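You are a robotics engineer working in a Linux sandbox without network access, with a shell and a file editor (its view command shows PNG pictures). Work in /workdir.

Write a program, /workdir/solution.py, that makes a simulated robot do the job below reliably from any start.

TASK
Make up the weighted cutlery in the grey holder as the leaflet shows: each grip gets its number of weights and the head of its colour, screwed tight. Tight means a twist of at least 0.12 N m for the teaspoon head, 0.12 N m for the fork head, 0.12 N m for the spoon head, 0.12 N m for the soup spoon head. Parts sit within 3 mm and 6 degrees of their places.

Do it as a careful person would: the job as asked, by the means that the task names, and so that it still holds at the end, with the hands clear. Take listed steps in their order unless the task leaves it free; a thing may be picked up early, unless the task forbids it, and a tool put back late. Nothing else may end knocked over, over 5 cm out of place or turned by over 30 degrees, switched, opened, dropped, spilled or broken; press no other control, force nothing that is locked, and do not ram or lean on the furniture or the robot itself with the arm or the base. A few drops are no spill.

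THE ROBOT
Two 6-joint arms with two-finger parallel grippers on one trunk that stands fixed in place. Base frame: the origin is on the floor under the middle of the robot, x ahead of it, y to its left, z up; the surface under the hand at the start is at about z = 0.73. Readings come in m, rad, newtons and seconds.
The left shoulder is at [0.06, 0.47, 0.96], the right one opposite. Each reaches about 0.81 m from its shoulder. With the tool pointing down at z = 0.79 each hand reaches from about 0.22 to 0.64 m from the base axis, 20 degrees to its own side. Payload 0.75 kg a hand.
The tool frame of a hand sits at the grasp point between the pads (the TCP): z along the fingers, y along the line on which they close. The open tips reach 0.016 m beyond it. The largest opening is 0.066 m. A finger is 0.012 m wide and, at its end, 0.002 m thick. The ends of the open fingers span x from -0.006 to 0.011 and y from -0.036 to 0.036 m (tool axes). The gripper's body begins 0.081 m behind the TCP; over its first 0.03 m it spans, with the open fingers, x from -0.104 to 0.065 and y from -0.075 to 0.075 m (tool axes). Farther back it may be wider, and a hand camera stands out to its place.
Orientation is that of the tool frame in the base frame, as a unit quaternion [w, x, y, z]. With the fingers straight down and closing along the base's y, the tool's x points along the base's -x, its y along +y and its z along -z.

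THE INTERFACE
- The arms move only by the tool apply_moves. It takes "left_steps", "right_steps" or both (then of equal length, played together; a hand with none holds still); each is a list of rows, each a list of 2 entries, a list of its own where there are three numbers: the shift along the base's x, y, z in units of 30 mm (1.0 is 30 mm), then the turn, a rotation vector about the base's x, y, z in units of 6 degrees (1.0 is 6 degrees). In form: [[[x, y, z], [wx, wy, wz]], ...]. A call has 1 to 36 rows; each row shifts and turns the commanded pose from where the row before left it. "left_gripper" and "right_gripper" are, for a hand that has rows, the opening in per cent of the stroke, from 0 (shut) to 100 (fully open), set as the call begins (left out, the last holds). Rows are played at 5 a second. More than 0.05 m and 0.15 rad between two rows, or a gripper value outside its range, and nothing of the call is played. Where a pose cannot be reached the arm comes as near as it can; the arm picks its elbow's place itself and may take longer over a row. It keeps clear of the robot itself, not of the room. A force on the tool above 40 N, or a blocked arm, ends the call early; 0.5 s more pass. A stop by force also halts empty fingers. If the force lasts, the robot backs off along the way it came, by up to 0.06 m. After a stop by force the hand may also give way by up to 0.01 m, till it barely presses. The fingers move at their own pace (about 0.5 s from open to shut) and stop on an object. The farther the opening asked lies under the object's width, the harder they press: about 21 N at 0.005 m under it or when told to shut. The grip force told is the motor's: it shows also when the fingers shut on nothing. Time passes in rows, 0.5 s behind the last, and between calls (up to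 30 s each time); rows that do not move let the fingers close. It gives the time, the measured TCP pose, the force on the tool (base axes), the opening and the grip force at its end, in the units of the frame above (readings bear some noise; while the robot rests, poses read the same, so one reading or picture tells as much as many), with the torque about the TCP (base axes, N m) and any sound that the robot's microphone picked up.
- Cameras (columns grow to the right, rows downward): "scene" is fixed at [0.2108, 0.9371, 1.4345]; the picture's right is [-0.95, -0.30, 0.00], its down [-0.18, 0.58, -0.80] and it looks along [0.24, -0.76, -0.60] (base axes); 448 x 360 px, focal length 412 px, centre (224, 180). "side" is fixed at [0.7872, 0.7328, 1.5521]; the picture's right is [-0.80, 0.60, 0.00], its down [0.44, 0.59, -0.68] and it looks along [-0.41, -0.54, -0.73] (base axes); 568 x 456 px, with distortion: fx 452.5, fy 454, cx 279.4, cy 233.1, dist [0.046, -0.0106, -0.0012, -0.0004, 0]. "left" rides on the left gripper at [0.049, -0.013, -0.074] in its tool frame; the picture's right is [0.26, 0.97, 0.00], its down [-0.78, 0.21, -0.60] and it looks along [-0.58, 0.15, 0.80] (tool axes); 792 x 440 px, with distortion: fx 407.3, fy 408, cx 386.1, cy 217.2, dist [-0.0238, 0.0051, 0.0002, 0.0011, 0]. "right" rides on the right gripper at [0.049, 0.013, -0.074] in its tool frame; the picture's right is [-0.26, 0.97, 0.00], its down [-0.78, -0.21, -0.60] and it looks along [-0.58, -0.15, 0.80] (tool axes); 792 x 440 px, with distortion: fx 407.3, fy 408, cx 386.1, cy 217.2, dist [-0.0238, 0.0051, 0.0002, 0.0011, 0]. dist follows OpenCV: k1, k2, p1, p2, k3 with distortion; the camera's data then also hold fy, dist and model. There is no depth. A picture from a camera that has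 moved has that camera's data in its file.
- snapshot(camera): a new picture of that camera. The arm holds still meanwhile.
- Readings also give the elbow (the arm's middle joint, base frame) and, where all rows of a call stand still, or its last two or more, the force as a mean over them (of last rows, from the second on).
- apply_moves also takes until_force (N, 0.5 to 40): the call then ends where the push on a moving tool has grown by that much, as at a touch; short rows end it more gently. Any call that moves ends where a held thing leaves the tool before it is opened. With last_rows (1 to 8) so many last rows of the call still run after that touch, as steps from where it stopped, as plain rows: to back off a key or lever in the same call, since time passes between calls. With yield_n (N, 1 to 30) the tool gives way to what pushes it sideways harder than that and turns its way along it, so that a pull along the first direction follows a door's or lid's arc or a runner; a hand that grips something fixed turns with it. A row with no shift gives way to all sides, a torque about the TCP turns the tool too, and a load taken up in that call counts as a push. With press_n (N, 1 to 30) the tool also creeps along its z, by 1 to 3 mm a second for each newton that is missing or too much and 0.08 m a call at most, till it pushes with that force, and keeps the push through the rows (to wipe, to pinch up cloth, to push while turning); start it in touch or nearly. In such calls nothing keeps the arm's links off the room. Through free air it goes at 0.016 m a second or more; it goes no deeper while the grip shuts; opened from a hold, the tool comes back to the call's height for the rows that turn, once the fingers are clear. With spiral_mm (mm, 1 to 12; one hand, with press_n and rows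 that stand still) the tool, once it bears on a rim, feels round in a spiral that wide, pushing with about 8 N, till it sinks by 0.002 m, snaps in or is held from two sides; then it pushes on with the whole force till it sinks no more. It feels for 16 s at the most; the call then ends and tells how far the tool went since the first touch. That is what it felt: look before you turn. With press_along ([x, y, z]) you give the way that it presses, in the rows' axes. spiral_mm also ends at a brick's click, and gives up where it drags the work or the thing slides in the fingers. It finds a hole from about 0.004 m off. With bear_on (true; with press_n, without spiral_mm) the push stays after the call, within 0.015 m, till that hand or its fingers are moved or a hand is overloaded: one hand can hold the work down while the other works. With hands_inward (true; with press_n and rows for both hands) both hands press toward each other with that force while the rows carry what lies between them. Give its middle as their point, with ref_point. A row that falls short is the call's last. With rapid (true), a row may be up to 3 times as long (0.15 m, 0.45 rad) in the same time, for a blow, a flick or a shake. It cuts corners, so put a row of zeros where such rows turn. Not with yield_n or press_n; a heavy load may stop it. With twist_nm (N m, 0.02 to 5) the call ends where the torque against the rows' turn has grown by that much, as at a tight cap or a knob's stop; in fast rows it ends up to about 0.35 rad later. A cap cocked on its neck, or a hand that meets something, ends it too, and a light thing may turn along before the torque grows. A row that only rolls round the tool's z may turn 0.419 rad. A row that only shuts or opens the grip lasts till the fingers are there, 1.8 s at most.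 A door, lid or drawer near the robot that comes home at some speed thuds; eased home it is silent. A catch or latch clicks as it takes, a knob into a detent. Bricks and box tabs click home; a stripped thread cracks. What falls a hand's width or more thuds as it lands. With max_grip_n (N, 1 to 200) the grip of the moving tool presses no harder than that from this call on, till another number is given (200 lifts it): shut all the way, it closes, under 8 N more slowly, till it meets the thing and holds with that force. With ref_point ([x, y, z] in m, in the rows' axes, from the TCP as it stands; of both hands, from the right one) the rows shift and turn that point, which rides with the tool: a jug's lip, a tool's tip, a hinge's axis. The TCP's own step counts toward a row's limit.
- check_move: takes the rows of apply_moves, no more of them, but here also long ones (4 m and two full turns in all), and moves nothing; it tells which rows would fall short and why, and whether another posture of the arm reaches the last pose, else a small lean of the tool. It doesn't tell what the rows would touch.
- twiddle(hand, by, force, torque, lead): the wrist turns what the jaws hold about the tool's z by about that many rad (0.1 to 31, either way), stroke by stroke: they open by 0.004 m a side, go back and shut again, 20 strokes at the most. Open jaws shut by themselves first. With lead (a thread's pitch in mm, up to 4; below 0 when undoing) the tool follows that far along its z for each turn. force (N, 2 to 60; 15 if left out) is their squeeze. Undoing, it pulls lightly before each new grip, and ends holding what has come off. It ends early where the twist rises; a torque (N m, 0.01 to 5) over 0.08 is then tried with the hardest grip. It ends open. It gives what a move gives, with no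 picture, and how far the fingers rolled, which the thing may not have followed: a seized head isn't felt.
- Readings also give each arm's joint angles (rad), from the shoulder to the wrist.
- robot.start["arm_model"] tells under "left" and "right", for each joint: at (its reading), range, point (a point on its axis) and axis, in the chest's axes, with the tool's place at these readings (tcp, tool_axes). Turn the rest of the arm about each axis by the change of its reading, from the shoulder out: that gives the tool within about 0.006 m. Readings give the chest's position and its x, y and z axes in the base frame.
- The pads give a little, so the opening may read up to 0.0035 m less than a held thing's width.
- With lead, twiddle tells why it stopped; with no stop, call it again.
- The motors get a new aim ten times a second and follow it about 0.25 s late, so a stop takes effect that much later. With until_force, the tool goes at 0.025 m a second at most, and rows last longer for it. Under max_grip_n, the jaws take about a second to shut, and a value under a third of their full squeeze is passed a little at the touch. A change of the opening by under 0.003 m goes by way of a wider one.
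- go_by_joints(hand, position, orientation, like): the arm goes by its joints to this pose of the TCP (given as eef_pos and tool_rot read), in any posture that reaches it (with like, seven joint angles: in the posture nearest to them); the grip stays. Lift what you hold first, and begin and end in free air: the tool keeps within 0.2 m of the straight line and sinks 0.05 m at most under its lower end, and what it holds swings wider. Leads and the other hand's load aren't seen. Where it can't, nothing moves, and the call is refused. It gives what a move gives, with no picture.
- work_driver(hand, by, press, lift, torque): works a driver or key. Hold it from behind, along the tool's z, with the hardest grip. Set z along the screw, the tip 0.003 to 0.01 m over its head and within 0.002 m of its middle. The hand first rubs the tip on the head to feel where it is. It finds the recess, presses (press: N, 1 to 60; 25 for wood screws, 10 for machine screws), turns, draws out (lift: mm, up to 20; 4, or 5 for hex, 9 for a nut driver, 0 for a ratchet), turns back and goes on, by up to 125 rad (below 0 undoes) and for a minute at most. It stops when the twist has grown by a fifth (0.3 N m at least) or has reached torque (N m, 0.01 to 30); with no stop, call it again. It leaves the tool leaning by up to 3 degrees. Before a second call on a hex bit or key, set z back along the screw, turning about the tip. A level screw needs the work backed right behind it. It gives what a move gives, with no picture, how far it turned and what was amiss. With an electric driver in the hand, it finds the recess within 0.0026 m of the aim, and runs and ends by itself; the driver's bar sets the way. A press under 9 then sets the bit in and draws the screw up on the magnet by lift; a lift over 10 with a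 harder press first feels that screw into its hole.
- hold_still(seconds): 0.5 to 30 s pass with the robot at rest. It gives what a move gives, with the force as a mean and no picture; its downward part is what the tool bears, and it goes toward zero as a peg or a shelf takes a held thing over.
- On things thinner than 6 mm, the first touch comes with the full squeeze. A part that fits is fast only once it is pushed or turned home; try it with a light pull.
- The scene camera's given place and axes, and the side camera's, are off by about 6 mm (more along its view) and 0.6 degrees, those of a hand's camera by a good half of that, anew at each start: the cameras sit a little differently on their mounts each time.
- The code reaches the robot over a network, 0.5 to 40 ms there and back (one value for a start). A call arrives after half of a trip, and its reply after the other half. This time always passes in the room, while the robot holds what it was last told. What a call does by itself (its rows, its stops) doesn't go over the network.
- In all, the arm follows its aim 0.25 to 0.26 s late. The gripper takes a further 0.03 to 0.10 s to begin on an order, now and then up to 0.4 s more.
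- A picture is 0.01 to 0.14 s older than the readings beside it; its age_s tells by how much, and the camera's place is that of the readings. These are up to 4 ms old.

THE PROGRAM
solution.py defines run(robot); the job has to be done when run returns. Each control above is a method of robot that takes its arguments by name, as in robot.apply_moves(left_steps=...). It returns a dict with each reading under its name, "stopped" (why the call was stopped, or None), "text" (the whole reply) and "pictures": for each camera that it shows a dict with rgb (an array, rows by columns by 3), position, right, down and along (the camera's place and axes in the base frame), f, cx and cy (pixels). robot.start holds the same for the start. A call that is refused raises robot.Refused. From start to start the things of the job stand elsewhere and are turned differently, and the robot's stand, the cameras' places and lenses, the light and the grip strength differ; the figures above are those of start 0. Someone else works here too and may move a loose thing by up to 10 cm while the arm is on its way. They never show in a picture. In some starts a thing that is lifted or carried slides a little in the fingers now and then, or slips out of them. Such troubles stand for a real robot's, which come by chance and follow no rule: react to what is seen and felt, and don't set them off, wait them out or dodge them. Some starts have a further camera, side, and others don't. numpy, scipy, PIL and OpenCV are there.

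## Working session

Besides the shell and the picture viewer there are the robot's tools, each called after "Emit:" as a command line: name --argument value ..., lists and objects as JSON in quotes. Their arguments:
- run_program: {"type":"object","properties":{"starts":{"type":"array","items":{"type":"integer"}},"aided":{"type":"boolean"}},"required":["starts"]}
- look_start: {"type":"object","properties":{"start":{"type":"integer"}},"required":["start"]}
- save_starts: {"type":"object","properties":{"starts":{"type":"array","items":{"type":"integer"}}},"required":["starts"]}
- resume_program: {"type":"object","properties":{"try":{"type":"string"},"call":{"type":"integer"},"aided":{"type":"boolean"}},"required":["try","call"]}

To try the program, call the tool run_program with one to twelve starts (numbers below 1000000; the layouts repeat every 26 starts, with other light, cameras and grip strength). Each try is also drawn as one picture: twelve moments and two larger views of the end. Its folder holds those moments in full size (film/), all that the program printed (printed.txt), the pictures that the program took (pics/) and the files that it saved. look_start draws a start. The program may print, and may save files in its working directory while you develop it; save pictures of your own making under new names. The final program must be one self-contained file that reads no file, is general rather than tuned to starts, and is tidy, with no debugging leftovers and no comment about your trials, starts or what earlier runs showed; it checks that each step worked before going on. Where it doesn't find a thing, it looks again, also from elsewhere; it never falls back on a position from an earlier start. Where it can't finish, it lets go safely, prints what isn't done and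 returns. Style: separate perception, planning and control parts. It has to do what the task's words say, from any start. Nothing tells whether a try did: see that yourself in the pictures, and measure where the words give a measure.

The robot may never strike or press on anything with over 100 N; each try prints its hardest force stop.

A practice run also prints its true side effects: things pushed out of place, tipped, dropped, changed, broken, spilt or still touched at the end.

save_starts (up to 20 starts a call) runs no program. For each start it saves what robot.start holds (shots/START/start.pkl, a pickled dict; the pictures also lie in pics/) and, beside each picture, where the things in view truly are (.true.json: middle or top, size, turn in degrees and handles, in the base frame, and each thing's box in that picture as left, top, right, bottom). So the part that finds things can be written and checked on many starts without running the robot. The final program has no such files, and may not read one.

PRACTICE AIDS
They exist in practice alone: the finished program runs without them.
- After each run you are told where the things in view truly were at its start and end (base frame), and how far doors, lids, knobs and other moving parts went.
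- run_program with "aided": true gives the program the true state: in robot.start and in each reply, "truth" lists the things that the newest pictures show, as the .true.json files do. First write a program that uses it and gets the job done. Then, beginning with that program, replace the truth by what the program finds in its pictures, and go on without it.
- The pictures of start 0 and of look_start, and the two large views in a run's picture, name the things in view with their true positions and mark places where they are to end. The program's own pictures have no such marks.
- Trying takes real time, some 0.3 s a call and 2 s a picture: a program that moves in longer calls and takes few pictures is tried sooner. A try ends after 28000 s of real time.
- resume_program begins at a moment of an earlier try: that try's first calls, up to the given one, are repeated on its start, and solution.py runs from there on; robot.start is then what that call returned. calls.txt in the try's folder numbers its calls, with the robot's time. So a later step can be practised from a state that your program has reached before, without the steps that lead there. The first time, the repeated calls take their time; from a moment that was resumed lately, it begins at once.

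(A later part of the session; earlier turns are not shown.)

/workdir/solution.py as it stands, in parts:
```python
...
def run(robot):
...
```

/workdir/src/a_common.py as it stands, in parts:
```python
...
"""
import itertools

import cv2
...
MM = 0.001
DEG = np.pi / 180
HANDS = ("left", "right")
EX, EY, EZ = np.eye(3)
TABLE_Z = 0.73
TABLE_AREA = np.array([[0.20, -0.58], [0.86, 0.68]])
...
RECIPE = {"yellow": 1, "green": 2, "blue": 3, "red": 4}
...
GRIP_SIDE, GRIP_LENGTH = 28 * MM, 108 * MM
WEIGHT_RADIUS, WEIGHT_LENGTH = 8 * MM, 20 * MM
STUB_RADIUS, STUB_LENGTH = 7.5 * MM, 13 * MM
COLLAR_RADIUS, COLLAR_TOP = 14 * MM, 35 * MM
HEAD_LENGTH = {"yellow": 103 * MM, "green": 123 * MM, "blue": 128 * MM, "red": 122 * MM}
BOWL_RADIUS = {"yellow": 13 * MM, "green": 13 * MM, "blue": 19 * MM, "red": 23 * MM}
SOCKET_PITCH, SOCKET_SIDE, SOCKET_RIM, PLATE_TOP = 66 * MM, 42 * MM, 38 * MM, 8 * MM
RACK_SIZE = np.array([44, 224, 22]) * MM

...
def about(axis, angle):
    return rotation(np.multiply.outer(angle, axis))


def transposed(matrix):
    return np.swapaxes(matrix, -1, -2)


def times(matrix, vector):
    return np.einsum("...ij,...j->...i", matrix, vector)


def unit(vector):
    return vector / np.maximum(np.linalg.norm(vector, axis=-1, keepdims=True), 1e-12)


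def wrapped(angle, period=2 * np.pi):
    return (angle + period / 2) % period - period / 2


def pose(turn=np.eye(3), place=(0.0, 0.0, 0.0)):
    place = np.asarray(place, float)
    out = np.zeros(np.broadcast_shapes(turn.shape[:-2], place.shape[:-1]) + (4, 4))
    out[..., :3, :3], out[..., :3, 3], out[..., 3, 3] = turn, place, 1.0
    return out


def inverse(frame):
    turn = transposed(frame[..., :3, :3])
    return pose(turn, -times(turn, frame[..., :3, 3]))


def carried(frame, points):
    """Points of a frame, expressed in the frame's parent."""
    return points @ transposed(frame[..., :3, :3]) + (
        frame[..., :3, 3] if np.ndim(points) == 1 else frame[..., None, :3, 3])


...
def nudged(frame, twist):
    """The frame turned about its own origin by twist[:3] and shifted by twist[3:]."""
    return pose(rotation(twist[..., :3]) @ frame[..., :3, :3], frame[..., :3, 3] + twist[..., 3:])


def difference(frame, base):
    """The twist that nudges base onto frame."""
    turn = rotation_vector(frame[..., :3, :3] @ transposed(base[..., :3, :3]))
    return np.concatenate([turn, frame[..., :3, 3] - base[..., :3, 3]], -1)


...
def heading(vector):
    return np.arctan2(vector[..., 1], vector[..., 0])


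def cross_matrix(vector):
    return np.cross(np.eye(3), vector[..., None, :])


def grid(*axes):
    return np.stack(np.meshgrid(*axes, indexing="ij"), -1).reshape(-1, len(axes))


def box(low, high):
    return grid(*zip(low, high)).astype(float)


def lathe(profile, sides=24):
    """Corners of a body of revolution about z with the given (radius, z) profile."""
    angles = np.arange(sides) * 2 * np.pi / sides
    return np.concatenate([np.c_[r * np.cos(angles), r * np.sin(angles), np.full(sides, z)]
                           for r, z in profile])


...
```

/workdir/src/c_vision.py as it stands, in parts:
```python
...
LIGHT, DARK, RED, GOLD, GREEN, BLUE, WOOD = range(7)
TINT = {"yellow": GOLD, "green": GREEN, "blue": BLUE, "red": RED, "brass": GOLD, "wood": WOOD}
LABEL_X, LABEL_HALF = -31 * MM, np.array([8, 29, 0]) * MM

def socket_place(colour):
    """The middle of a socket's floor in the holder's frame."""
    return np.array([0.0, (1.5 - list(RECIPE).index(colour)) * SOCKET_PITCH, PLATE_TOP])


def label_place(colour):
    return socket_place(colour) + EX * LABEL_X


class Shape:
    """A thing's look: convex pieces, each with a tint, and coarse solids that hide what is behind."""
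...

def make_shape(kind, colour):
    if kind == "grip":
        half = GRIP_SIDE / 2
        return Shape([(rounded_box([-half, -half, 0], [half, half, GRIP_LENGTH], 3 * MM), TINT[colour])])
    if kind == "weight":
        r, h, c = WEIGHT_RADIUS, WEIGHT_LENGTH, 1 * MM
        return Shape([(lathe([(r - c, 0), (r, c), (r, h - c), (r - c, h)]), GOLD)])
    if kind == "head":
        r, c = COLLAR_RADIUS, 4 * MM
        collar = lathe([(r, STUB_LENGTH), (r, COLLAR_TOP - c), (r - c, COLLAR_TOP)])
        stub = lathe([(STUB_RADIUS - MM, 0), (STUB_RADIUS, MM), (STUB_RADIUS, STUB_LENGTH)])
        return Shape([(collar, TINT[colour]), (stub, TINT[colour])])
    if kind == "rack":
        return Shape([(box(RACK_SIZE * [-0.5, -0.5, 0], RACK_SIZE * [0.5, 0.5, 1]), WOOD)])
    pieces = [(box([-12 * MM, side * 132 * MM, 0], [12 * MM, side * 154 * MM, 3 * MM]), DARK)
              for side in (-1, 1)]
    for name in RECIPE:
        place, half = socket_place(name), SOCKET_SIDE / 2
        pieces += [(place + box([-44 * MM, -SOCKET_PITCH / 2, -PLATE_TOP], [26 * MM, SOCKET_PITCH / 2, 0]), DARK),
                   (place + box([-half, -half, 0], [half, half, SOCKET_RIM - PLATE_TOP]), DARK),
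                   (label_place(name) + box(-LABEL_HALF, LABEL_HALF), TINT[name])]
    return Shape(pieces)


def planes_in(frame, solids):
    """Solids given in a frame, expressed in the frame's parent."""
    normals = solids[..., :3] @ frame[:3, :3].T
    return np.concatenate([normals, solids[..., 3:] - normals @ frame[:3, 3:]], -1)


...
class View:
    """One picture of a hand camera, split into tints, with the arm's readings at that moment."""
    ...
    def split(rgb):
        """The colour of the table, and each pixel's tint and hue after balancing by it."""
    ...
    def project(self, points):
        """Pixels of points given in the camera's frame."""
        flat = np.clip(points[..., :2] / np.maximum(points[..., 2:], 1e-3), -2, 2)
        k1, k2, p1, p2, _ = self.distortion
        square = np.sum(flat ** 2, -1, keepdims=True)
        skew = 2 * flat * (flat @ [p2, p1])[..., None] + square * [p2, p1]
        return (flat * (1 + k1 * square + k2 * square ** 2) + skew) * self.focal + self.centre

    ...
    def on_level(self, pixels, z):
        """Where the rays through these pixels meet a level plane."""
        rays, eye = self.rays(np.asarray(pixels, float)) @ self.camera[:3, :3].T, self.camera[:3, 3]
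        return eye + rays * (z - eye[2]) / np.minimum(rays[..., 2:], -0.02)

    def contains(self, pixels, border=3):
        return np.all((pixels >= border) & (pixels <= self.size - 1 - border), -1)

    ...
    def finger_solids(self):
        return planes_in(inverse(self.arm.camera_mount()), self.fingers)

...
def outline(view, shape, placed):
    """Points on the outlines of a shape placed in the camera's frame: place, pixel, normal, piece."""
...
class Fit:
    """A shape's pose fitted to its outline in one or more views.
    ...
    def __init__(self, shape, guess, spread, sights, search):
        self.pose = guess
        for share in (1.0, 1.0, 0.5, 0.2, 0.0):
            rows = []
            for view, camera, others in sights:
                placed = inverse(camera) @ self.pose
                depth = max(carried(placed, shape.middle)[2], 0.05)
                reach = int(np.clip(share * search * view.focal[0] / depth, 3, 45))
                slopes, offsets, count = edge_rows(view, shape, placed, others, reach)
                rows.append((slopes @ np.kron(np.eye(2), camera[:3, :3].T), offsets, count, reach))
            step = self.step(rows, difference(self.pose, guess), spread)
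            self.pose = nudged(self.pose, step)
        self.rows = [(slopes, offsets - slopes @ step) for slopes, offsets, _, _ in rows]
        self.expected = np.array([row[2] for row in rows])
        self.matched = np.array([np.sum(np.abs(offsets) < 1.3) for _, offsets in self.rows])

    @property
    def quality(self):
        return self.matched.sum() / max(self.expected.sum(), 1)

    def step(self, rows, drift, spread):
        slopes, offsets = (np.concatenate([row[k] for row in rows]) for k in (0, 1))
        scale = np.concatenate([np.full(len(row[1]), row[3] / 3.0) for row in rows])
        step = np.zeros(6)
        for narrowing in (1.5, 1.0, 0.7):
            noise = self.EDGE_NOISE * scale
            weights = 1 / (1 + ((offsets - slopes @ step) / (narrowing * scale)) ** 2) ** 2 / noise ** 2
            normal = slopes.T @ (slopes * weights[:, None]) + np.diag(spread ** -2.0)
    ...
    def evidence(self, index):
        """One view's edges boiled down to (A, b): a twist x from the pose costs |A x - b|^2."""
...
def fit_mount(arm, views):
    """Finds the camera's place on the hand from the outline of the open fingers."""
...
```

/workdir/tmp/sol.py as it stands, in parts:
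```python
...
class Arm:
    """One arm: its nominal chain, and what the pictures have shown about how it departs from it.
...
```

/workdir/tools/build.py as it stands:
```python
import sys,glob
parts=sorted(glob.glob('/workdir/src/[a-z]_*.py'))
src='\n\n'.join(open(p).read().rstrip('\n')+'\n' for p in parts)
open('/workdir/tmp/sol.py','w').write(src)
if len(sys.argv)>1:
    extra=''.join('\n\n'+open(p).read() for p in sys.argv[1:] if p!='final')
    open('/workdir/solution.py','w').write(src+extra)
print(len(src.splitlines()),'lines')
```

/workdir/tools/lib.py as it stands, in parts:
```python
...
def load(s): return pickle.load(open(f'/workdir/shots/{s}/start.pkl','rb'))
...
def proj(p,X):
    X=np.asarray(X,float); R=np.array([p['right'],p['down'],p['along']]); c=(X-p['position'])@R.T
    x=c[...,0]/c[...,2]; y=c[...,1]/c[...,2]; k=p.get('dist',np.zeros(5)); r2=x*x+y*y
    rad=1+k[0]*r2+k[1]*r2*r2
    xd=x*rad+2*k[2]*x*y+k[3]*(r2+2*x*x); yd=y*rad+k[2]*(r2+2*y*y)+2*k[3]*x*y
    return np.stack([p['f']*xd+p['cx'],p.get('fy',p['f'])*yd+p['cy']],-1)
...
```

View /workdir/tmp/a.png

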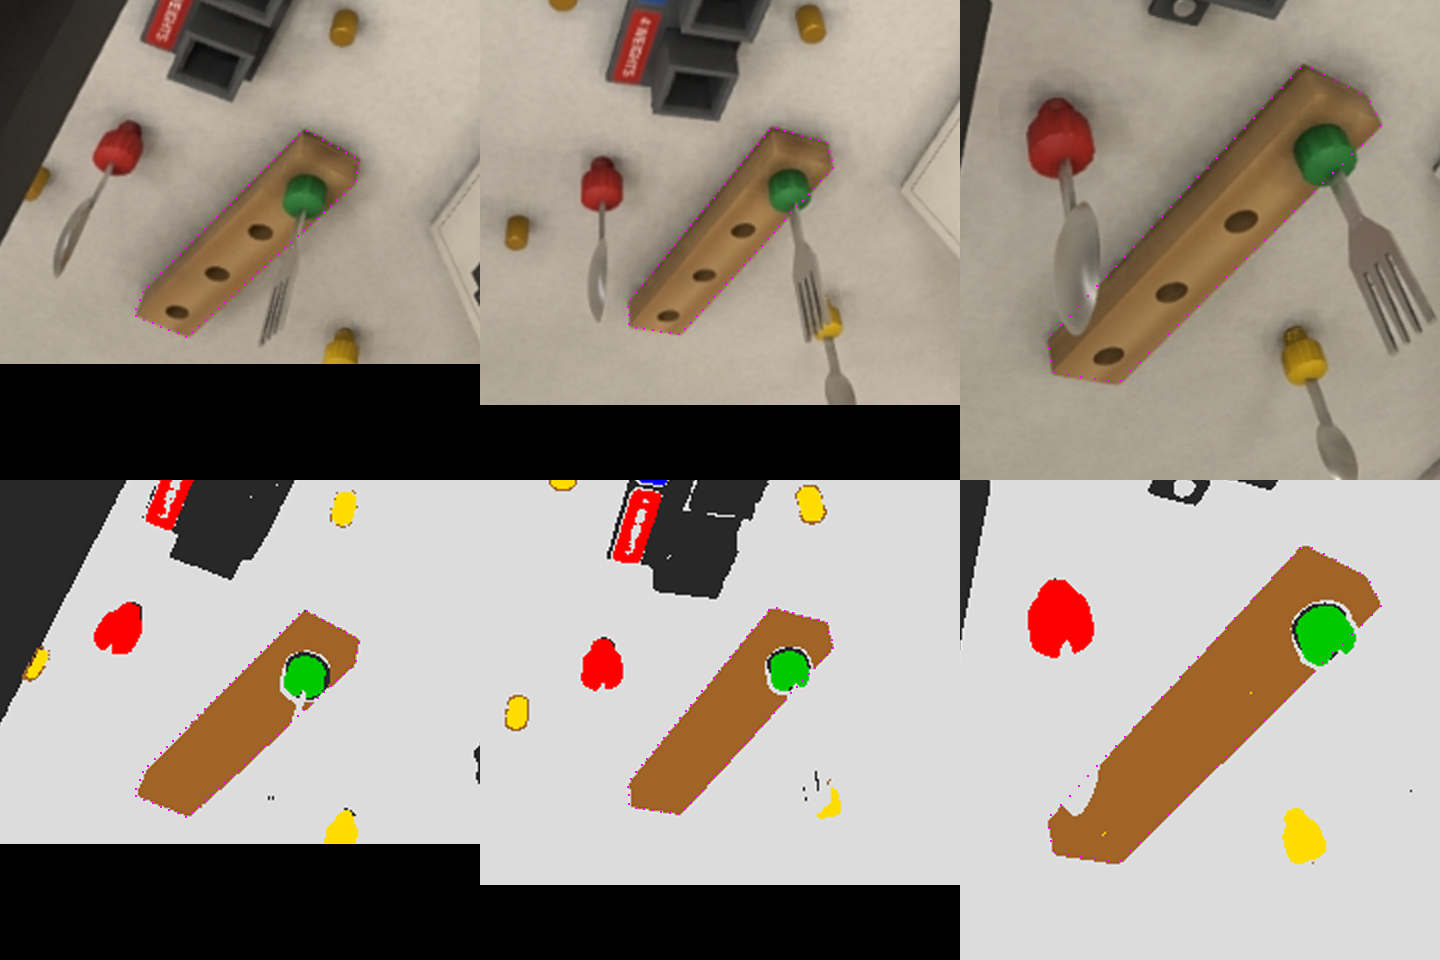

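```bash
cd /workdir && python3 - <<'EOF'
s=open('src/a_common.py').read()
s=s.replace('''STUB_RADIUS, STUB_LENGTH = 7.5 * MM, 13 * MM
COLLAR_RADIUS, COLLAR_TOP = 14 * MM, 35 * MM
HEAD_LENGTH = {"yellow": 103 * MM, "green": 123 * MM, "blue": 128 * MM, "red": 122 * MM}
BOWL_RADIUS = {"yellow": 13 * MM, "green": 13 * MM, "blue": 19 * MM, "red": 23 * MM}
SOCKET_PITCH, SOCKET_SIDE, SOCKET_RIM, PLATE_TOP = 66 * MM, 42 * MM, 38 * MM, 8 * MM
RACK_SIZE = np.array([44, 224, 22]) * MM''','''STUB_RADIUS, STUB_LENGTH = 7.5 * MM, 14.3 * MM
COLLAR_RADIUS, COLLAR_TOP = 13.7 * MM, 29.8 * MM
HEAD_LENGTH = {"yellow": 103 * MM, "green": 123 * MM, "blue": 119 * MM, "red": 115 * MM}
BOWL_RADIUS = {"yellow": 13 * MM, "green": 13 * MM, "blue": 19 * MM, "red": 23 * MM}
SOCKET_PITCH, SOCKET_SIDE, SOCKET_RIM, PLATE_TOP = 66 * MM, 40.8 * MM, 39.3 * MM, 8 * MM
RACK_SIZE = np.array([46.5, 233.6, 22]) * MM''')
s=s.replace("import itertools\n","import functools\nfrom collections import namedtuple\n")
open('src/a_common.py','w').write(s)
s=open('src/c_vision.py').read()
s=s.replace("LABEL_X, LABEL_HALF = -31 * MM, np.array([8, 29, 0]) * MM","LABEL_X, LABEL_HALF = -34.1 * MM, np.array([8.2, 29.5, 0]) * MM")
s=s.replace("def make_shape(kind, colour):","@functools.cache\ndef make_shape(kind, colour):")
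s=s.replace("GRIP_LENGTH], 3 * MM)","GRIP_LENGTH], 4.5 * MM)")
s=s.replace('''        r, c = COLLAR_RADIUS, 4 * MM
        collar = lathe([(r, STUB_LENGTH), (r, COLLAR_TOP - c), (r - c, COLLAR_TOP)])''','''        r = COLLAR_RADIUS
        collar = lathe([(r, STUB_LENGTH), (r, COLLAR_TOP), (r / 2, COLLAR_TOP + 4 * MM)])''')
a=s.index("    pieces = [(box([-12 * MM"); b=s.index("    return Shape(pieces)")
s=s[:a]+'''    pieces = [(box([-11.8, side * 131.7, 0], [11.8, side * 153.7, 3]) * MM, DARK) for side in (-1, 1)]
    pieces += [(box([-45.3, y, 0], [27.65, y + 87.8, 6.3]) * MM, DARK) for y in (-131.7, -43.9, 43.9)]
    for name in RECIPE:
        half = SOCKET_SIDE / 2
        pieces += [(socket_place(name) + box([-half, -half, 0], [half, half, SOCKET_RIM - PLATE_TOP]), DARK),
                   (label_place(name) + box(-LABEL_HALF, LABEL_HALF), TINT[name])]
'''+s[b:]
open('src/c_vision.py','w').write(s)
EOF
cat > src/d_world.py <<'EOF'
# ======================================================================================
# Perception: the things on the table and the arms' errors, estimated together
# ======================================================================================

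Sighting = namedtuple("Sighting", "view thing relative weights target")
JITTER = np.r_[np.full(3, 0.07 * DEG), np.full(3, 0.35 * MM)]
SIGHTING_FLOOR = np.r_[np.full(3, 0.1 * DEG), np.full(3, 0.15 * MM)]
HALF_WIDTH = {"grip": GRIP_SIDE / 2, "weight": WEIGHT_RADIUS, "head": COLLAR_RADIUS}


def freedom(tilt, yaw, level, height):
    """A spread for a twist, given in degrees and mm."""
    return np.array([tilt * DEG, tilt * DEG, yaw * DEG, level * MM, level * MM, height * MM])


class Thing:
    """Something on the table. Its pose may depart from the first guess by about its spread."""

    def __init__(self, kind, colour, frame, spread=None):
        self.kind, self.colour, self.shape = kind, colour, make_shape(kind, colour)
        self.pose = self.guess = frame
        self.spread = self.resting_spread() if spread is None else spread
        self.seated = False
        self.misses = 0

    def __str__(self):
        return f"{self.colour} {self.kind}"

    @property
    def upright(self):
        return self.pose[2, 2] > 0.8

    @property
    def middle(self):
        return carried(self.pose, self.shape.middle)

    def resting_spread(self):
        if not self.upright:
            return freedom(6 if self.kind == "head" else 1, 60, 100, 3)
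        if self.kind == "head":
            return freedom(0.7, 0.1, 100, 5)
        return freedom(0.1, 0.1 if self.kind == "weight" else 60, 100, 0.15)

    def loose_spread(self):
        """How far the thing may seem off in one picture, through the camera's errors and its own."""
        return np.minimum(self.spread + freedom(0.7, 0, 3, 2), freedom(10, 15, 8, 4))


def postures(kind):
    """Ways in which a thing can rest on the table: its turn and the height of its middle."""
    middle = make_shape(kind, "wood").middle[2]
    yaws = {"grip": np.arange(0, 90, 22.5), "rack": np.arange(-90, 90, 7.5)}.get(kind, [0])
    standing = [(about(EZ, yaw * DEG), middle) for yaw in yaws]
    yaws = {"grip": np.arange(0, 180, 10), "head": np.arange(0, 360, 30), "weight": np.arange(0, 180, 30)}
    return standing + [(about(EZ, yaw * DEG) @ about(EY, np.pi / 2), HALF_WIDTH[kind])
                       for yaw in yaws.get(kind, [])]


def silhouette(view, shape, frame):
    """The pixels that a shape covers."""
    mask = np.zeros(view.tints.shape, np.uint8)
    for corners, _ in shape.pieces:
        points = carried(inverse(view.camera) @ frame, corners)
        if points[:, 2].min() > 0.01:
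            hull = cv2.convexHull(np.round(view.project(points) * 4).astype(np.int32))
            cv2.fillConvexPoly(mask, hull, 1, shift=2)
    return mask


def blobs(mask, least):
    """The pixel lists of a mask's larger patches, largest first."""
    mask = cv2.morphologyEx(mask.astype(np.uint8), cv2.MORPH_OPEN, np.ones((3, 3), np.uint8))
    count, labels, stats, _ = cv2.connectedComponentsWithStats(mask, connectivity=4)
    order = [k for k in np.argsort(-stats[:, 4]) if k > 0 and stats[k, 4] >= least]
    return [cv2.findNonZero((labels == k).astype(np.uint8)).reshape(-1, 2) for k in order]


def holder_guesses(view):
    """Poses of the holder that pairs of its coloured labels suggest."""
    labels = []
    for colour in RECIPE:
        for pixels in blobs(cv2.dilate((view.tints == TINT[colour]).astype(np.uint8), np.ones((3, 3))), 150):
            points = view.on_level(pixels, TABLE_Z + PLATE_TOP)[:, :2].astype(np.float32)
            middle, sides, _ = cv2.minAreaRect(points)
            if 45 * MM < max(sides) < 75 * MM and 11 * MM < min(sides) < 26 * MM:
                labels.append((label_place(colour)[:2], np.array(middle)))
    guesses = []
    for own, seen in labels:
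        for own_other, seen_other in labels:
            gap = own[1] - own_other[1]
            if gap > 0 and abs(np.linalg.norm(seen - seen_other) / gap - 1) < 0.15:
                turn = about(EZ, heading(seen - seen_other) - np.pi / 2)
                place = (seen + seen_other - turn[:2, :2] @ (own + own_other)) / 2
                guesses.append((gap, pose(turn, [*place, TABLE_Z])))
    return [frame for _, frame in sorted(guesses, key=lambda guess: -guess[0])[:3]]


def raised_points(views):
    """Places of distinct marks that two views agree on and that lie above the table."""
    finder, matcher = cv2.SIFT_create(700), cv2.BFMatcher()
    marks = []
    for view in views:
        keys, descriptors = finder.detectAndCompute(cv2.cvtColor(view.rgb, cv2.COLOR_RGB2GRAY), None)
        if len(keys) > 10:
            rays = unit(view.rays(np.array([key.pt for key in keys]))) @ view.camera[:3, :3].T
            marks.append((view.camera[:3, 3], rays, descriptors))
    points = [np.zeros((0, 3))]
    for index, (eye, rays, descriptors) in enumerate(marks):
        for other_eye, other_rays, other_descriptors in marks[:index]:
            pairs = [(best.queryIdx, best.trainIdx) for best, second
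                     in matcher.knnMatch(descriptors, other_descriptors, 2) if best.distance < 0.8 * second.distance]
            pairs = np.array(pairs, int).reshape(-1, 2)
            a, b = rays[pairs[:, 0]], other_rays[pairs[:, 1]]
            normal = np.cross(a, b)
            square = np.sum(normal ** 2, 1) + 1e-12
            found = eye + a * (np.sum(np.cross(other_eye - eye, b) * normal, 1) / square)[:, None]
            points.append(found[(np.abs(unit(normal) @ (other_eye - eye)) < 4 * MM) & (square > 0.03)])
    points = np.concatenate(points)
    low, high = np.r_[TABLE_AREA[0], TABLE_Z + 0.02], np.r_[TABLE_AREA[1] + [0.15, 0], TABLE_Z + 0.3]
    return points[np.all((points > low) & (points < high), 1)]


def find_leaflet(views):
    """The corners of the standing leaflet, on the safe side, from the marks printed on it."""
    points = raised_points(views)
    if len(points) < 30:
        return None
    trios = points[np.random.default_rng(0).integers(len(points), size=(600, 3))]
    normals = unit(np.cross(trios[:, 1] - trios[:, 0], trios[:, 2] - trios[:, 0]))
    near = np.abs(normals @ points.T - np.sum(normals * trios[:, 0], 1)[:, None]) < 5 * MM
    sheet = points[near[np.argmax(near.sum(1) * (np.abs(normals[:, 2]) < 0.9))]]
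    if len(sheet) < 30:
        return None
    middle = sheet.mean(0)
    normal = np.linalg.svd(sheet - middle, full_matrices=False)[2][2]
    across = unit(np.cross(EZ, normal))
    upward = np.cross(normal, across)
    foot = middle - upward * (middle[2] - TABLE_Z) / upward[2]
    first, last = np.percentile((sheet - foot) @ across, [1, 99])
    ends = min(first - 0.02, last - LEAFLET_SIZE[0]), max(last + 0.02, first + LEAFLET_SIZE[0])
    return foot + grid(ends, [0, LEAFLET_SIZE[1]]) @ np.array([across, upward])


class World:
    """All that the pictures have shown."""

    def __init__(self, arms):
        self.arms = arms
        self.things, self.sightings = [], []
        self.holder = self.leaflet = None

    def loose(self, kind, colour=None):
        return [t for t in self.things if t.kind == kind and colour in (None, t.colour) and not t.seated]

    def replace(self, old, new):
        """Old sightings stay with the old record, where they still tell about the arms."""
        self.things = [t for t in self.things if t is not old] + ([new] if new else [])

    def hiding(self, view, apart=None, held=()):
        """The solids that may hide a thing in a view, in the camera's frame, and their tints."""
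        back = inverse(view.camera)
        others = [t for t in [*self.things, *held] if t is not apart]
        solids = [view.finger_solids()] + [planes_in(back @ t.pose, t.shape.solids) for t in others]
        tints = [np.full(len(solids[0]), DARK)] + [t.shape.tints for t in others]
        return np.concatenate(solids), np.concatenate(tints)

    def fit(self, thing, views, search, spread=None, apart=None, held=()):
        sights = [(view, view.camera, self.hiding(view, apart or thing, held)) for view in views]
        return Fit(thing.shape, thing.pose, thing.loose_spread() if spread is None else spread, sights, search)

    def record(self, view, thing, fit, index=0):
        weights, target = fit.evidence(index)
        turn = np.kron(np.eye(2), view.camera[:3, :3])
        white = np.linalg.inv(np.linalg.cholesky(np.eye(6) + (weights * SIGHTING_FLOOR ** 2) @ weights.T))
        self.sightings = [s for s in self.sightings if s.view is not view or s.thing is not thing]
        self.sightings.append(Sighting(view, thing, inverse(view.camera) @ fit.pose,
                                       white @ weights @ turn, white @ target))

    def track(self, view, search=5 * MM, held=()):
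        """Looks for the known things where they should be; returns the fits of those that were."""
        found = {}
        for thing in self.things:
            place = carried(inverse(view.camera), thing.middle)
            border = -view.focal[0] * thing.shape.radius / max(place[2], 0.02)
            if place[2] > 0 and view.contains(view.project(place), border):
                fit = self.fit(thing, [view], search, held=held)
                if fit.convincing:
                    self.record(view, thing, fit)
                    thing.misses, found[thing] = 0, fit
                elif fit.expected.sum() >= 20 and fit.quality < 0.25:
                    thing.misses += 1
        return found

    def sight_holder(self, view):
        """Finds the holder in a view by its labels, however far off the camera still is."""
        for frame in holder_guesses(view):
            candidate = Thing("holder", "grey", frame)
            fit = self.fit(candidate, [view], 8 * MM, freedom(4, 4, 20, 20), apart=self.holder)
            if fit.convincing and fit.matched.sum() >= 80:
                if self.holder is None:
                    self.holder = candidate
                    self.things.append(candidate)
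                self.record(view, self.holder, fit)
                return True
        return False

    def behind_leaflet(self, view, point):
        if self.leaflet is None:
            return False
        corner, eye = self.leaflet[0], view.camera[:3, 3]
        sides = np.c_[self.leaflet[1] - corner, self.leaflet[2] - corner, eye - point]
        shares = np.linalg.solve(sides, eye - corner)
        return bool(np.all((shares > 0) & (shares < 1)))

    def candidates(self, view, pixels, tint):
        """The things and postures whose silhouettes best match a patch of a tint."""
        kinds = [("rack", "wood")] * (tint == WOOD) + [("weight", "brass")] * (tint == GOLD)
        kinds += [(kind, colour) for kind in ("grip", "head") for colour in RECIPE if TINT[colour] == tint]
        ranked = []
        for kind, colour in kinds:
            shape = make_shape(kind, colour)
            for turn, height in postures(kind):
                middle = view.on_level(pixels.mean(0), TABLE_Z + height)
                inside = np.all((middle[:2] > TABLE_AREA[0]) & (middle[:2] < TABLE_AREA[1]))
                if inside and not self.behind_leaflet(view, middle):
                    thing = Thing(kind, colour, pose(turn, middle - turn @ shape.middle))
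                    mask = silhouette(view, shape, thing.pose)
                    shared = np.count_nonzero(mask[pixels[:, 1], pixels[:, 0]])
                    overlap = shared / (cv2.countNonZero(mask) + len(pixels) - shared)
                    ranked.append((overlap + 0.1 * thing.upright, thing))
        ranked.sort(key=lambda entry: -entry[0])
        return [thing for overlap, thing in ranked[:4] if overlap > 0.55]

    def discover(self, views):
        """Adds things for the coloured patches that no known thing accounts for."""
        found = []
        for view in views:
            for tint in (WOOD, RED, GREEN, BLUE, GOLD):
                known = sum((silhouette(view, t.shape, t.pose) for t in self.things if tint in t.shape.tints),
                            np.zeros(view.tints.shape, np.uint8))
                fresh = (view.tints == tint) & (cv2.dilate(known, np.ones((7, 7))) == 0)
                for pixels in blobs(fresh, 1500 if tint == WOOD else 70):
                    thing = self.identify(self.candidates(view, pixels, tint), views)
                    found += [thing] if thing else []
        return found

    def identify(self, candidates, views):
        """Keeps the candidate that the views bear out best, if they bear it out at all."""
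        fits = [self.fit(thing, views, 9 * MM, np.minimum(thing.spread, freedom(6, 20, 15, 5)))
                for thing in candidates]
        scores = [fit.quality + 0.05 * thing.upright for thing, fit in zip(candidates, fits)]
        if not fits or max(scores) < 0.3:
            return None
        thing, fit = candidates[np.argmax(scores)], fits[np.argmax(scores)]
        thing.pose = fit.pose
        views = [view for view, count in zip(views, fit.expected) if count >= 12]
        singles = [self.fit(thing, [view], 5 * MM) for view in views]
        good = [single.convincing for single in singles]
        sure = sum(good) >= 2 and np.mean(good) >= 0.6 or good == [True] and fit.quality > 0.8 and fit.whole
        if not sure:
            return None
        if thing.kind != "weight":
            self.things = [t for t in self.things if t not in self.loose(thing.kind, thing.colour)]
        self.things.append(thing)
        for view, single in zip(views, singles):
            if single.convincing:
                self.record(view, thing, single)
        return thing

    def solve(self, rounds=2):
        """Adjusts the arms' errors, each view's jitter and the things' poses to all sightings."""
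        if not self.sightings:
            return
        views = list(dict.fromkeys(s.view for s in self.sightings))
        things = list(dict.fromkeys(s.thing for s in self.sightings))
        arms = list(self.arms.values())
        by_view = np.array([views.index(s.view) for s in self.sightings])
        by_thing = np.array([things.index(s.thing) for s in self.sightings])
        by_arm = np.array([arms.index(s.view.arm) for s in self.sightings])
        relative, weights, target = (np.array([s[k] for s in self.sightings]) for k in (2, 3, 4))
        first_thing = 18 * len(arms) + 6 * len(views)
        columns = np.c_[18 * by_arm[:, None] + np.arange(18), 18 * len(arms) + 6 * by_view[:, None] + np.arange(6),
                        first_thing + 6 * by_thing[:, None] + np.arange(6)]
        spreads = np.concatenate([JITTER] * len(views) + [t.spread for t in things])
        prior = sparse.block_diag([arm.information for arm in arms] + [sparse.diags(spreads ** -2.0)], "csr")
        for _ in range(rounds):
            cameras, slopes = (part[by_view] for part in self.place_cameras(views))
            poses = np.array([t.pose for t in things])[by_thing]
            misfit = times(weights, difference(inverse(cameras) @ poses, relative)) - target
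            on_thing = weights @ np.kron(np.eye(2), transposed(cameras[:, :3, :3]))
            on_view = -on_thing
            on_view[..., :3] += on_thing[..., 3:] @ cross_matrix(poses[:, :3, 3] - cameras[:, :3, 3])
            trust = (1 + np.sum(misfit ** 2, 1) / 16) ** -0.5
            entries = np.concatenate([on_view @ slopes, on_view, on_thing], 2) * trust[:, None, None]
            table = sparse.csr_matrix((entries.ravel(), np.repeat(columns, 6, 0).ravel(),
                                       np.arange(0, entries.size + 1, 30)), (misfit.size, prior.shape[0]))
            drift = np.concatenate([arm.errors - arm.prior for arm in arms] + [view.jitter for view in views]
                                   + [difference(t.pose, t.guess) for t in things])
            pull = table.T @ (misfit * trust[:, None]).ravel() + prior @ drift
            step = -spsolve((table.T @ table + prior).tocsc(), pull)
            for arm, change in zip(arms, step[:18 * len(arms)].reshape(-1, 18)):
                arm.errors = arm.errors + change
            for view, change in zip(views, step[18 * len(arms):first_thing].reshape(-1, 6)):
                view.jitter = view.jitter + change
            for thing, change in zip(things, step[first_thing:].reshape(-1, 6)):
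                thing.pose = nudged(thing.pose, change)
        self.place_cameras(views)

    def place_cameras(self, views):
        """Brings the views' camera poses up to date; returns them and their slopes in the arms' errors."""
        cameras, slopes = np.zeros((len(views), 4, 4)), np.zeros((len(views), 6, 18))
        for arm in self.arms.values():
            own = [k for k, view in enumerate(views) if view.arm is arm]
            if own:
                cameras[own], slopes[own] = arm.camera(np.array([views[k].joints for k in own]),
                                                       np.array([views[k].read for k in own]))
        cameras = nudged(cameras, np.array([view.jitter for view in views]))
        for view, camera in zip(views, cameras):
            view.camera = camera
        return cameras, slopes

    def calibrate(self, views):
        """Learns the arms' errors from the holder alone; says whether each arm has seen it."""
        seen = [view for view in views if self.sight_holder(view)]
        self.solve(25)
        self.place_cameras(views)
        return all(any(view.arm is arm for view in seen) for arm in self.arms.values())

    def take_stock(self, views):
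        """Finds all things in a series of views, in passes that each sharpen the cameras' poses."""
        for _ in range(2):
            self.discover(views)
            for view in views:
                self.track(view, 7 * MM)
            self.solve(6)
            self.place_cameras(views)
EOF
python3 - <<'EOF'
s=open('/workdir/src/c_vision.py').read()
s=s.replace('''    @property
    def quality(self):
        return self.matched.sum() / max(self.expected.sum(), 1)
''','''        self.quality = self.matched.sum() / max(self.expected.sum(), 1)
        self.convincing = self.quality >= 0.55 and self.matched.sum() >= 12
        self.whole = self.expected.sum() >= 0.6 * sum(
            len(outline(view, shape, inverse(camera) @ self.pose)[0]) for view, camera, _ in sights)
''').replace("for _, offsets in self.rows])\n\n        self.quality","for _, offsets in self.rows])\n        self.quality")
open('/workdir/src/c_vision.py','w').write(s)
s=open('/workdir/src/a_common.py').read()
s=s.replace("RACK_SIZE = np.array([46.5, 233.6, 22]) * MM","RACK_SIZE = np.array([46.5, 233.6, 22]) * MM\nLEAFLET_SIZE = 0.42, 0.30")
open('/workdir/src/a_common.py','w').write(s)
EOF
cat >> tools/off.py <<'EOF'
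def compare(w,T,verbose=False):
    out=[]; used=set()
    for t in T:
        k=t['name'].split()[-1]; c=np.array(t['centre'])
        if k not in('grip','weight','head'): continue
        def cen(x): return carried(x.pose,EZ*{'grip':GRIP_LENGTH,'weight':WEIGHT_LENGTH,'head':t['size'][2]}[k]/2)
        L=[x for x in w.things if x.kind==k]
        x=min(L,key=lambda x:np.linalg.norm(cen(x)-c)) if L else None
        if x is None or np.linalg.norm(cen(x)-c)>.02: out.append(f'MISSING {t["name"]} {c}'); continue
        d=(cen(x)-c)*1000; y=wrapped(heading(x.pose[:3,0])/DEG-t['yaw'],90) if k=='grip' else 0
        if verbose or np.abs(d).max()>1.5 or abs(y)>3: out.append(f'{x} {d.round(1)} yaw {y:.0f}')
    n={k:len([x for x in w.things if x.kind==k]) for k in('grip','weight','head','rack','holder')}
    return f'{list(n.values())} lying {[str(x) for x in w.things if not x.upright]} '+'; '.join(out)
EOF
cat > tmp/t6.py <<'EOF'
from off import *
for s in (22,12):
    L=pickle.load(open(f'/workdir/runs/004_start{s}/log.pkl','rb')); st=L[0]
    arms={h:Arm(h,st) for h in HANDS}; V=[]
    for l in L[1:]:
        for h,p in l['pictures'].items():
            if l[h+'_grip_width']>.06: V.append(View(arms[h],l,p))
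    V=V[::2]
    t=time.time()
    for h in HANDS: fit_mount(arms[h],[v for v in V if v.arm.hand==h][:4])
    w=World(arms); w.place_cameras(V)
    print(len(V),w.calibrate(V),len(w.sightings),time.time()-t,w.holder.pose[:3,3]*1000)
    for h in HANDS: print(arms[h].errors[:9]/DEG,arms[h].errors[9:12]*1000)
    w.leaflet=find_leaflet(V); print(w.leaflet,time.time()-t)
    w.take_stock(V); print(len(w.sightings),time.time()-t,w.holder.pose[:3,3]*1000)
    for h in HANDS: print(arms[h].errors[:9]/DEG,arms[h].errors[9:12]*1000)
    print(compare(w,st['truth'],True)); print(np.std([v.jitter for v in V],0)*np.r_[[1/DEG]*3,[1000]*3])
    print(find_leaflet(V))
    im=st['pictures']['scene']['rgb'].copy(); c=proj(st['pictures']['scene'],w.leaflet[[0,1,3,2]]); cv2.polylines(im,[c.astype(np.int32)],True,(255,0,255))
    sheet([im],1,f'/workdir/tmp/a{s}.png',2)
EOF
time ./py tmp/t6.py
```

```text
15 True 13 4.280071020126343 [471.23  73.64 730.  ]
[-0.33 -0.2   0.48  0.25  0.2   4.42  0.01 -0.02 -0.05] [ 1.87 -3.18 -0.37]
[ 1.53  0.03 -0.31 -5.09 -0.3   1.55  0.03 -0.07  0.3 ] [-1.82  3.12 -3.33]
[[1.21 0.2  0.73]
 [0.97 0.02 0.77]
 [0.93 0.57 0.73]
 [0.69 0.39 0.77]] 8.45261001586914
157 74.18990206718445 [470.08  72.89 730.26]
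[-0.21 -0.2   0.46  0.24  0.14  4.51  0.01  0.01 -0.08] [ 1.74 -3.35  0.7 ]
[ 1.53 -0.08 -0.25 -5.03 -0.14  1.57  0.01 -0.07 -0.36] [-1.5   3.43 -4.19]
[2, 10, 4, 1, 1] lying [] MISSING cutlery grip [0.29 0.46 0.78]; brass weight [ 0.1 -1.9  0. ] yaw 0; green grip [-0.3 -2.1 -0. ] yaw 0; brass weight [-0.6 -2.1  0.1] yaw 0; brass weight [ 0.4 -1.9 -0.2] yaw 0; MISSING cutlery grip [0.59 0.58 0.78]; brass weight [-0.4 -1.7 -0. ] yaw 0; brass weight [ 0.3 -1.9 -0.1] yaw 0; brass weight [ 0. -2. -0.] yaw 0; red grip [-0.9 -1.9 -0. ] yaw 0; brass weight [-0.4 -2.7 -0.1] yaw 0; brass weight [-0.6 -1.7  0. ] yaw 0; brass weight [ 0.3 -2.3 -0.2] yaw 0; brass weight [-0.5 -1.8  0. ] yaw 0; yellow head [ 0.9 -0.4  0.6] yaw 0; green head [ 0.2 -1.5  0.7] yaw 0
[0.03 0.02 0.02 0.15 0.17 0.1 ]
[[ 0.66  0.3   0.73]
 [ 0.81  0.3   0.99]
 [ 0.66 -0.16  0.73]
 [ 0.81 -0.16  0.99]]
15 True 14 4.432021141052246 [471.92  77.68 730.  ]
[ 1.03  0.09 -0.09 -3.62 -0.15 -2.39  0.01 -0.12  0.09] [-1.22 -1.46 -2.59]
[-0.13  0.06  0.11  0.53 -0.41 -2.75  0.02 -0.02  0.59] [1.11 1.49 0.58]
[[ 0.64 -0.23  0.73]
 [ 0.79 -0.25  0.99]
 [ 0.7   0.22  0.73]
 [ 0.85  0.2   0.99]] 7.664920806884766
176 63.91309452056885 [471.55  77.94 730.27]
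[ 0.94  0.12 -0.25 -3.64 -0.18 -2.38  0.01 -0.06  0.13] [-2.07 -2.06 -1.6 ]
[-0.12  0.08 -0.07  0.58 -0.25 -2.84 -0.    0.03 -0.03] [ 2.01  2.17 -0.53]
[4, 9, 4, 1, 1] lying [] yellow grip [ 0.8  4.8 -0.2] yaw 17; brass weight [ 0.8  3.5 -0. ] yaw 0; green grip [ 0.2  2.6 -0. ] yaw 0; brass weight [ 0.9  2.8 -0.1] yaw 0; brass weight [ 1.8  3.5 -0.1] yaw 0; blue grip [1.1 2.4 0.1] yaw -0; brass weight [1.1 3.4 0.1] yaw 0; brass weight [ 2.1  2.4 -0.1] yaw 0; brass weight [0.8 3.2 0. ] yaw 0; red grip [ 1.4  2.5 -0. ] yaw -0; brass weight [ 1.5  2.9 -0.1] yaw 0; brass weight [1.5 2.3 0.1] yaw 0; brass weight [ 2.2  2.6 -0. ] yaw 0; MISSING grip weight [0.44 0.43 0.74]; yellow head [3.1 2.5 0.3] yaw 0; green head [2.1 2.9 0.6] yaw 0
[0.02 0.02 0.03 0.1  0.09 0.09]
[[ 0.64 -0.23  0.73]
 [ 0.79 -0.25  0.99]
 [ 0.7   0.22  0.73]
 [ 0.85  0.2   0.99]]
real	2m30.106s
user	2m30.445s
sys	0m3.833s
```

```bash
cd /workdir && python3 - <<'EOF'
s=open('/workdir/src/d_world.py').read()
s=s.replace("TABLE_Z + 0.02], np.r_","TABLE_Z + 0.045], np.r_")
open('/workdir/src/d_world.py','w').write(s)
s=open('/workdir/tmp/t6.py').read()
s=s.replace("(22,12)","(22,)").replace("w.take_stock(V);","import cProfile,pstats; cProfile.run('w.take_stock(V)','/tmp/p'); pstats.Stats('/tmp/p').sort_stats('cumtime').print_stats(22);")
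open('/workdir/tmp/t6.py','w').write(s)
EOF
./py tmp/t6.py | cut -c1-150 | grep -v '^$'
```

```text
15 True 13 3.4645345211029053 [471.23  73.64 730.  ]
[-0.33 -0.2   0.48  0.25  0.2   4.42  0.01 -0.02 -0.05] [ 1.87 -3.18 -0.37]
[ 1.53  0.03 -0.31 -5.09 -0.3   1.55  0.03 -0.07  0.3 ] [-1.82  3.12 -3.33]
[[ 0.66  0.3   0.73]
 [ 0.81  0.3   0.99]
 [ 0.66 -0.16  0.73]
 [ 0.81 -0.15  0.99]] 6.588390350341797
Mon Dec 21 16:55:19 2026    /tmp/p
         9535782 function calls (9518172 primitive calls) in 53.357 seconds
   Ordered by: cumulative time
   List reduced from 391 to 22 due to restriction <22>
   ncalls  tottime  percall  cumtime  percall filename:lineno(function)
        1    0.000    0.000   53.357   53.357 {built-in method builtins.exec}
        1    0.000    0.000   53.357   53.357 <string>:1(<module>)
        1    0.001    0.001   53.357   53.357 /workdir/tmp/sol.py:931(take_stock)
      725    0.019    0.000   48.259    0.067 /workdir/tmp/sol.py:769(fit)
      725    0.620    0.001   47.312    0.065 /workdir/tmp/sol.py:516(__init__)
    10345    1.415    0.000   38.064    0.004 /workdir/tmp/sol.py:484(edge_rows)
        2    0.041    0.021   34.639   17.320 /workdir/tmp/sol.py:836(discover)
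      143    0.007    0.000   30.324    0.212 /workdir/tmp/sol.py:849(identify)
       30    0.013    0.000   18.387    0.613 /workdir/tmp/sol.py:781(track)
    12414    3.016    0.000   14.830    0.001 /workdir/tmp/sol.py:451(outline)
    16220    4.682    0.000   12.592    0.001 /workdir/tmp/sol.py:358(ray_depths)
   103809    6.150    0.000    9.166    0.000 /workdir/tmp/sol.py:399(project)
    21557    1.123    0.000    6.636    0.000 /workdir/tmp/sol.py:407(rays)
   306467    5.992    0.000    5.992    0.000 {method 'reduce' of 'numpy.ufunc' objects}
    49544    3.963    0.000    3.963    0.000 {built-in method numpy._core._multiarray_umath.c_einsum}
     6163    0.529    0.000    3.532    0.001 /workdir/tmp/sol.py:438(edges)
      143    0.151    0.001    3.225    0.023 /workdir/tmp/sol.py:817(candidates)
     1187    0.049    0.000    3.183    0.003 {built-in method builtins.sum}
     2794    0.032    0.000    2.553    0.001 /workdir/tmp/sol.py:533(<genexpr>)
    37277    0.066    0.000    2.254    0.000 {method 'min' of 'numpy.ndarray' objects}
157 59.96760106086731 [470.08  72.89 730.26]
[-0.21 -0.2   0.46  0.24  0.14  4.51  0.01  0.01 -0.08] [ 1.74 -3.35  0.7 ]
[ 1.53 -0.08 -0.25 -5.03 -0.14  1.57  0.01 -0.07 -0.36] [-1.5   3.43 -4.19]
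[2, 10, 4, 1, 1] lying [] MISSING cutlery grip [0.29 0.46 0.78]; brass weight [ 0.1 -1.9  0. ] yaw 0; green grip [-0.3 -2.1 -0. ] yaw 0; brass weight 
[0.03 0.02 0.02 0.15 0.17 0.1 ]
[[ 0.93  0.35  0.73]
 [ 0.64  0.29  0.81]
 [ 1.02 -0.1   0.73]
 [ 0.74 -0.16  0.81]]
```

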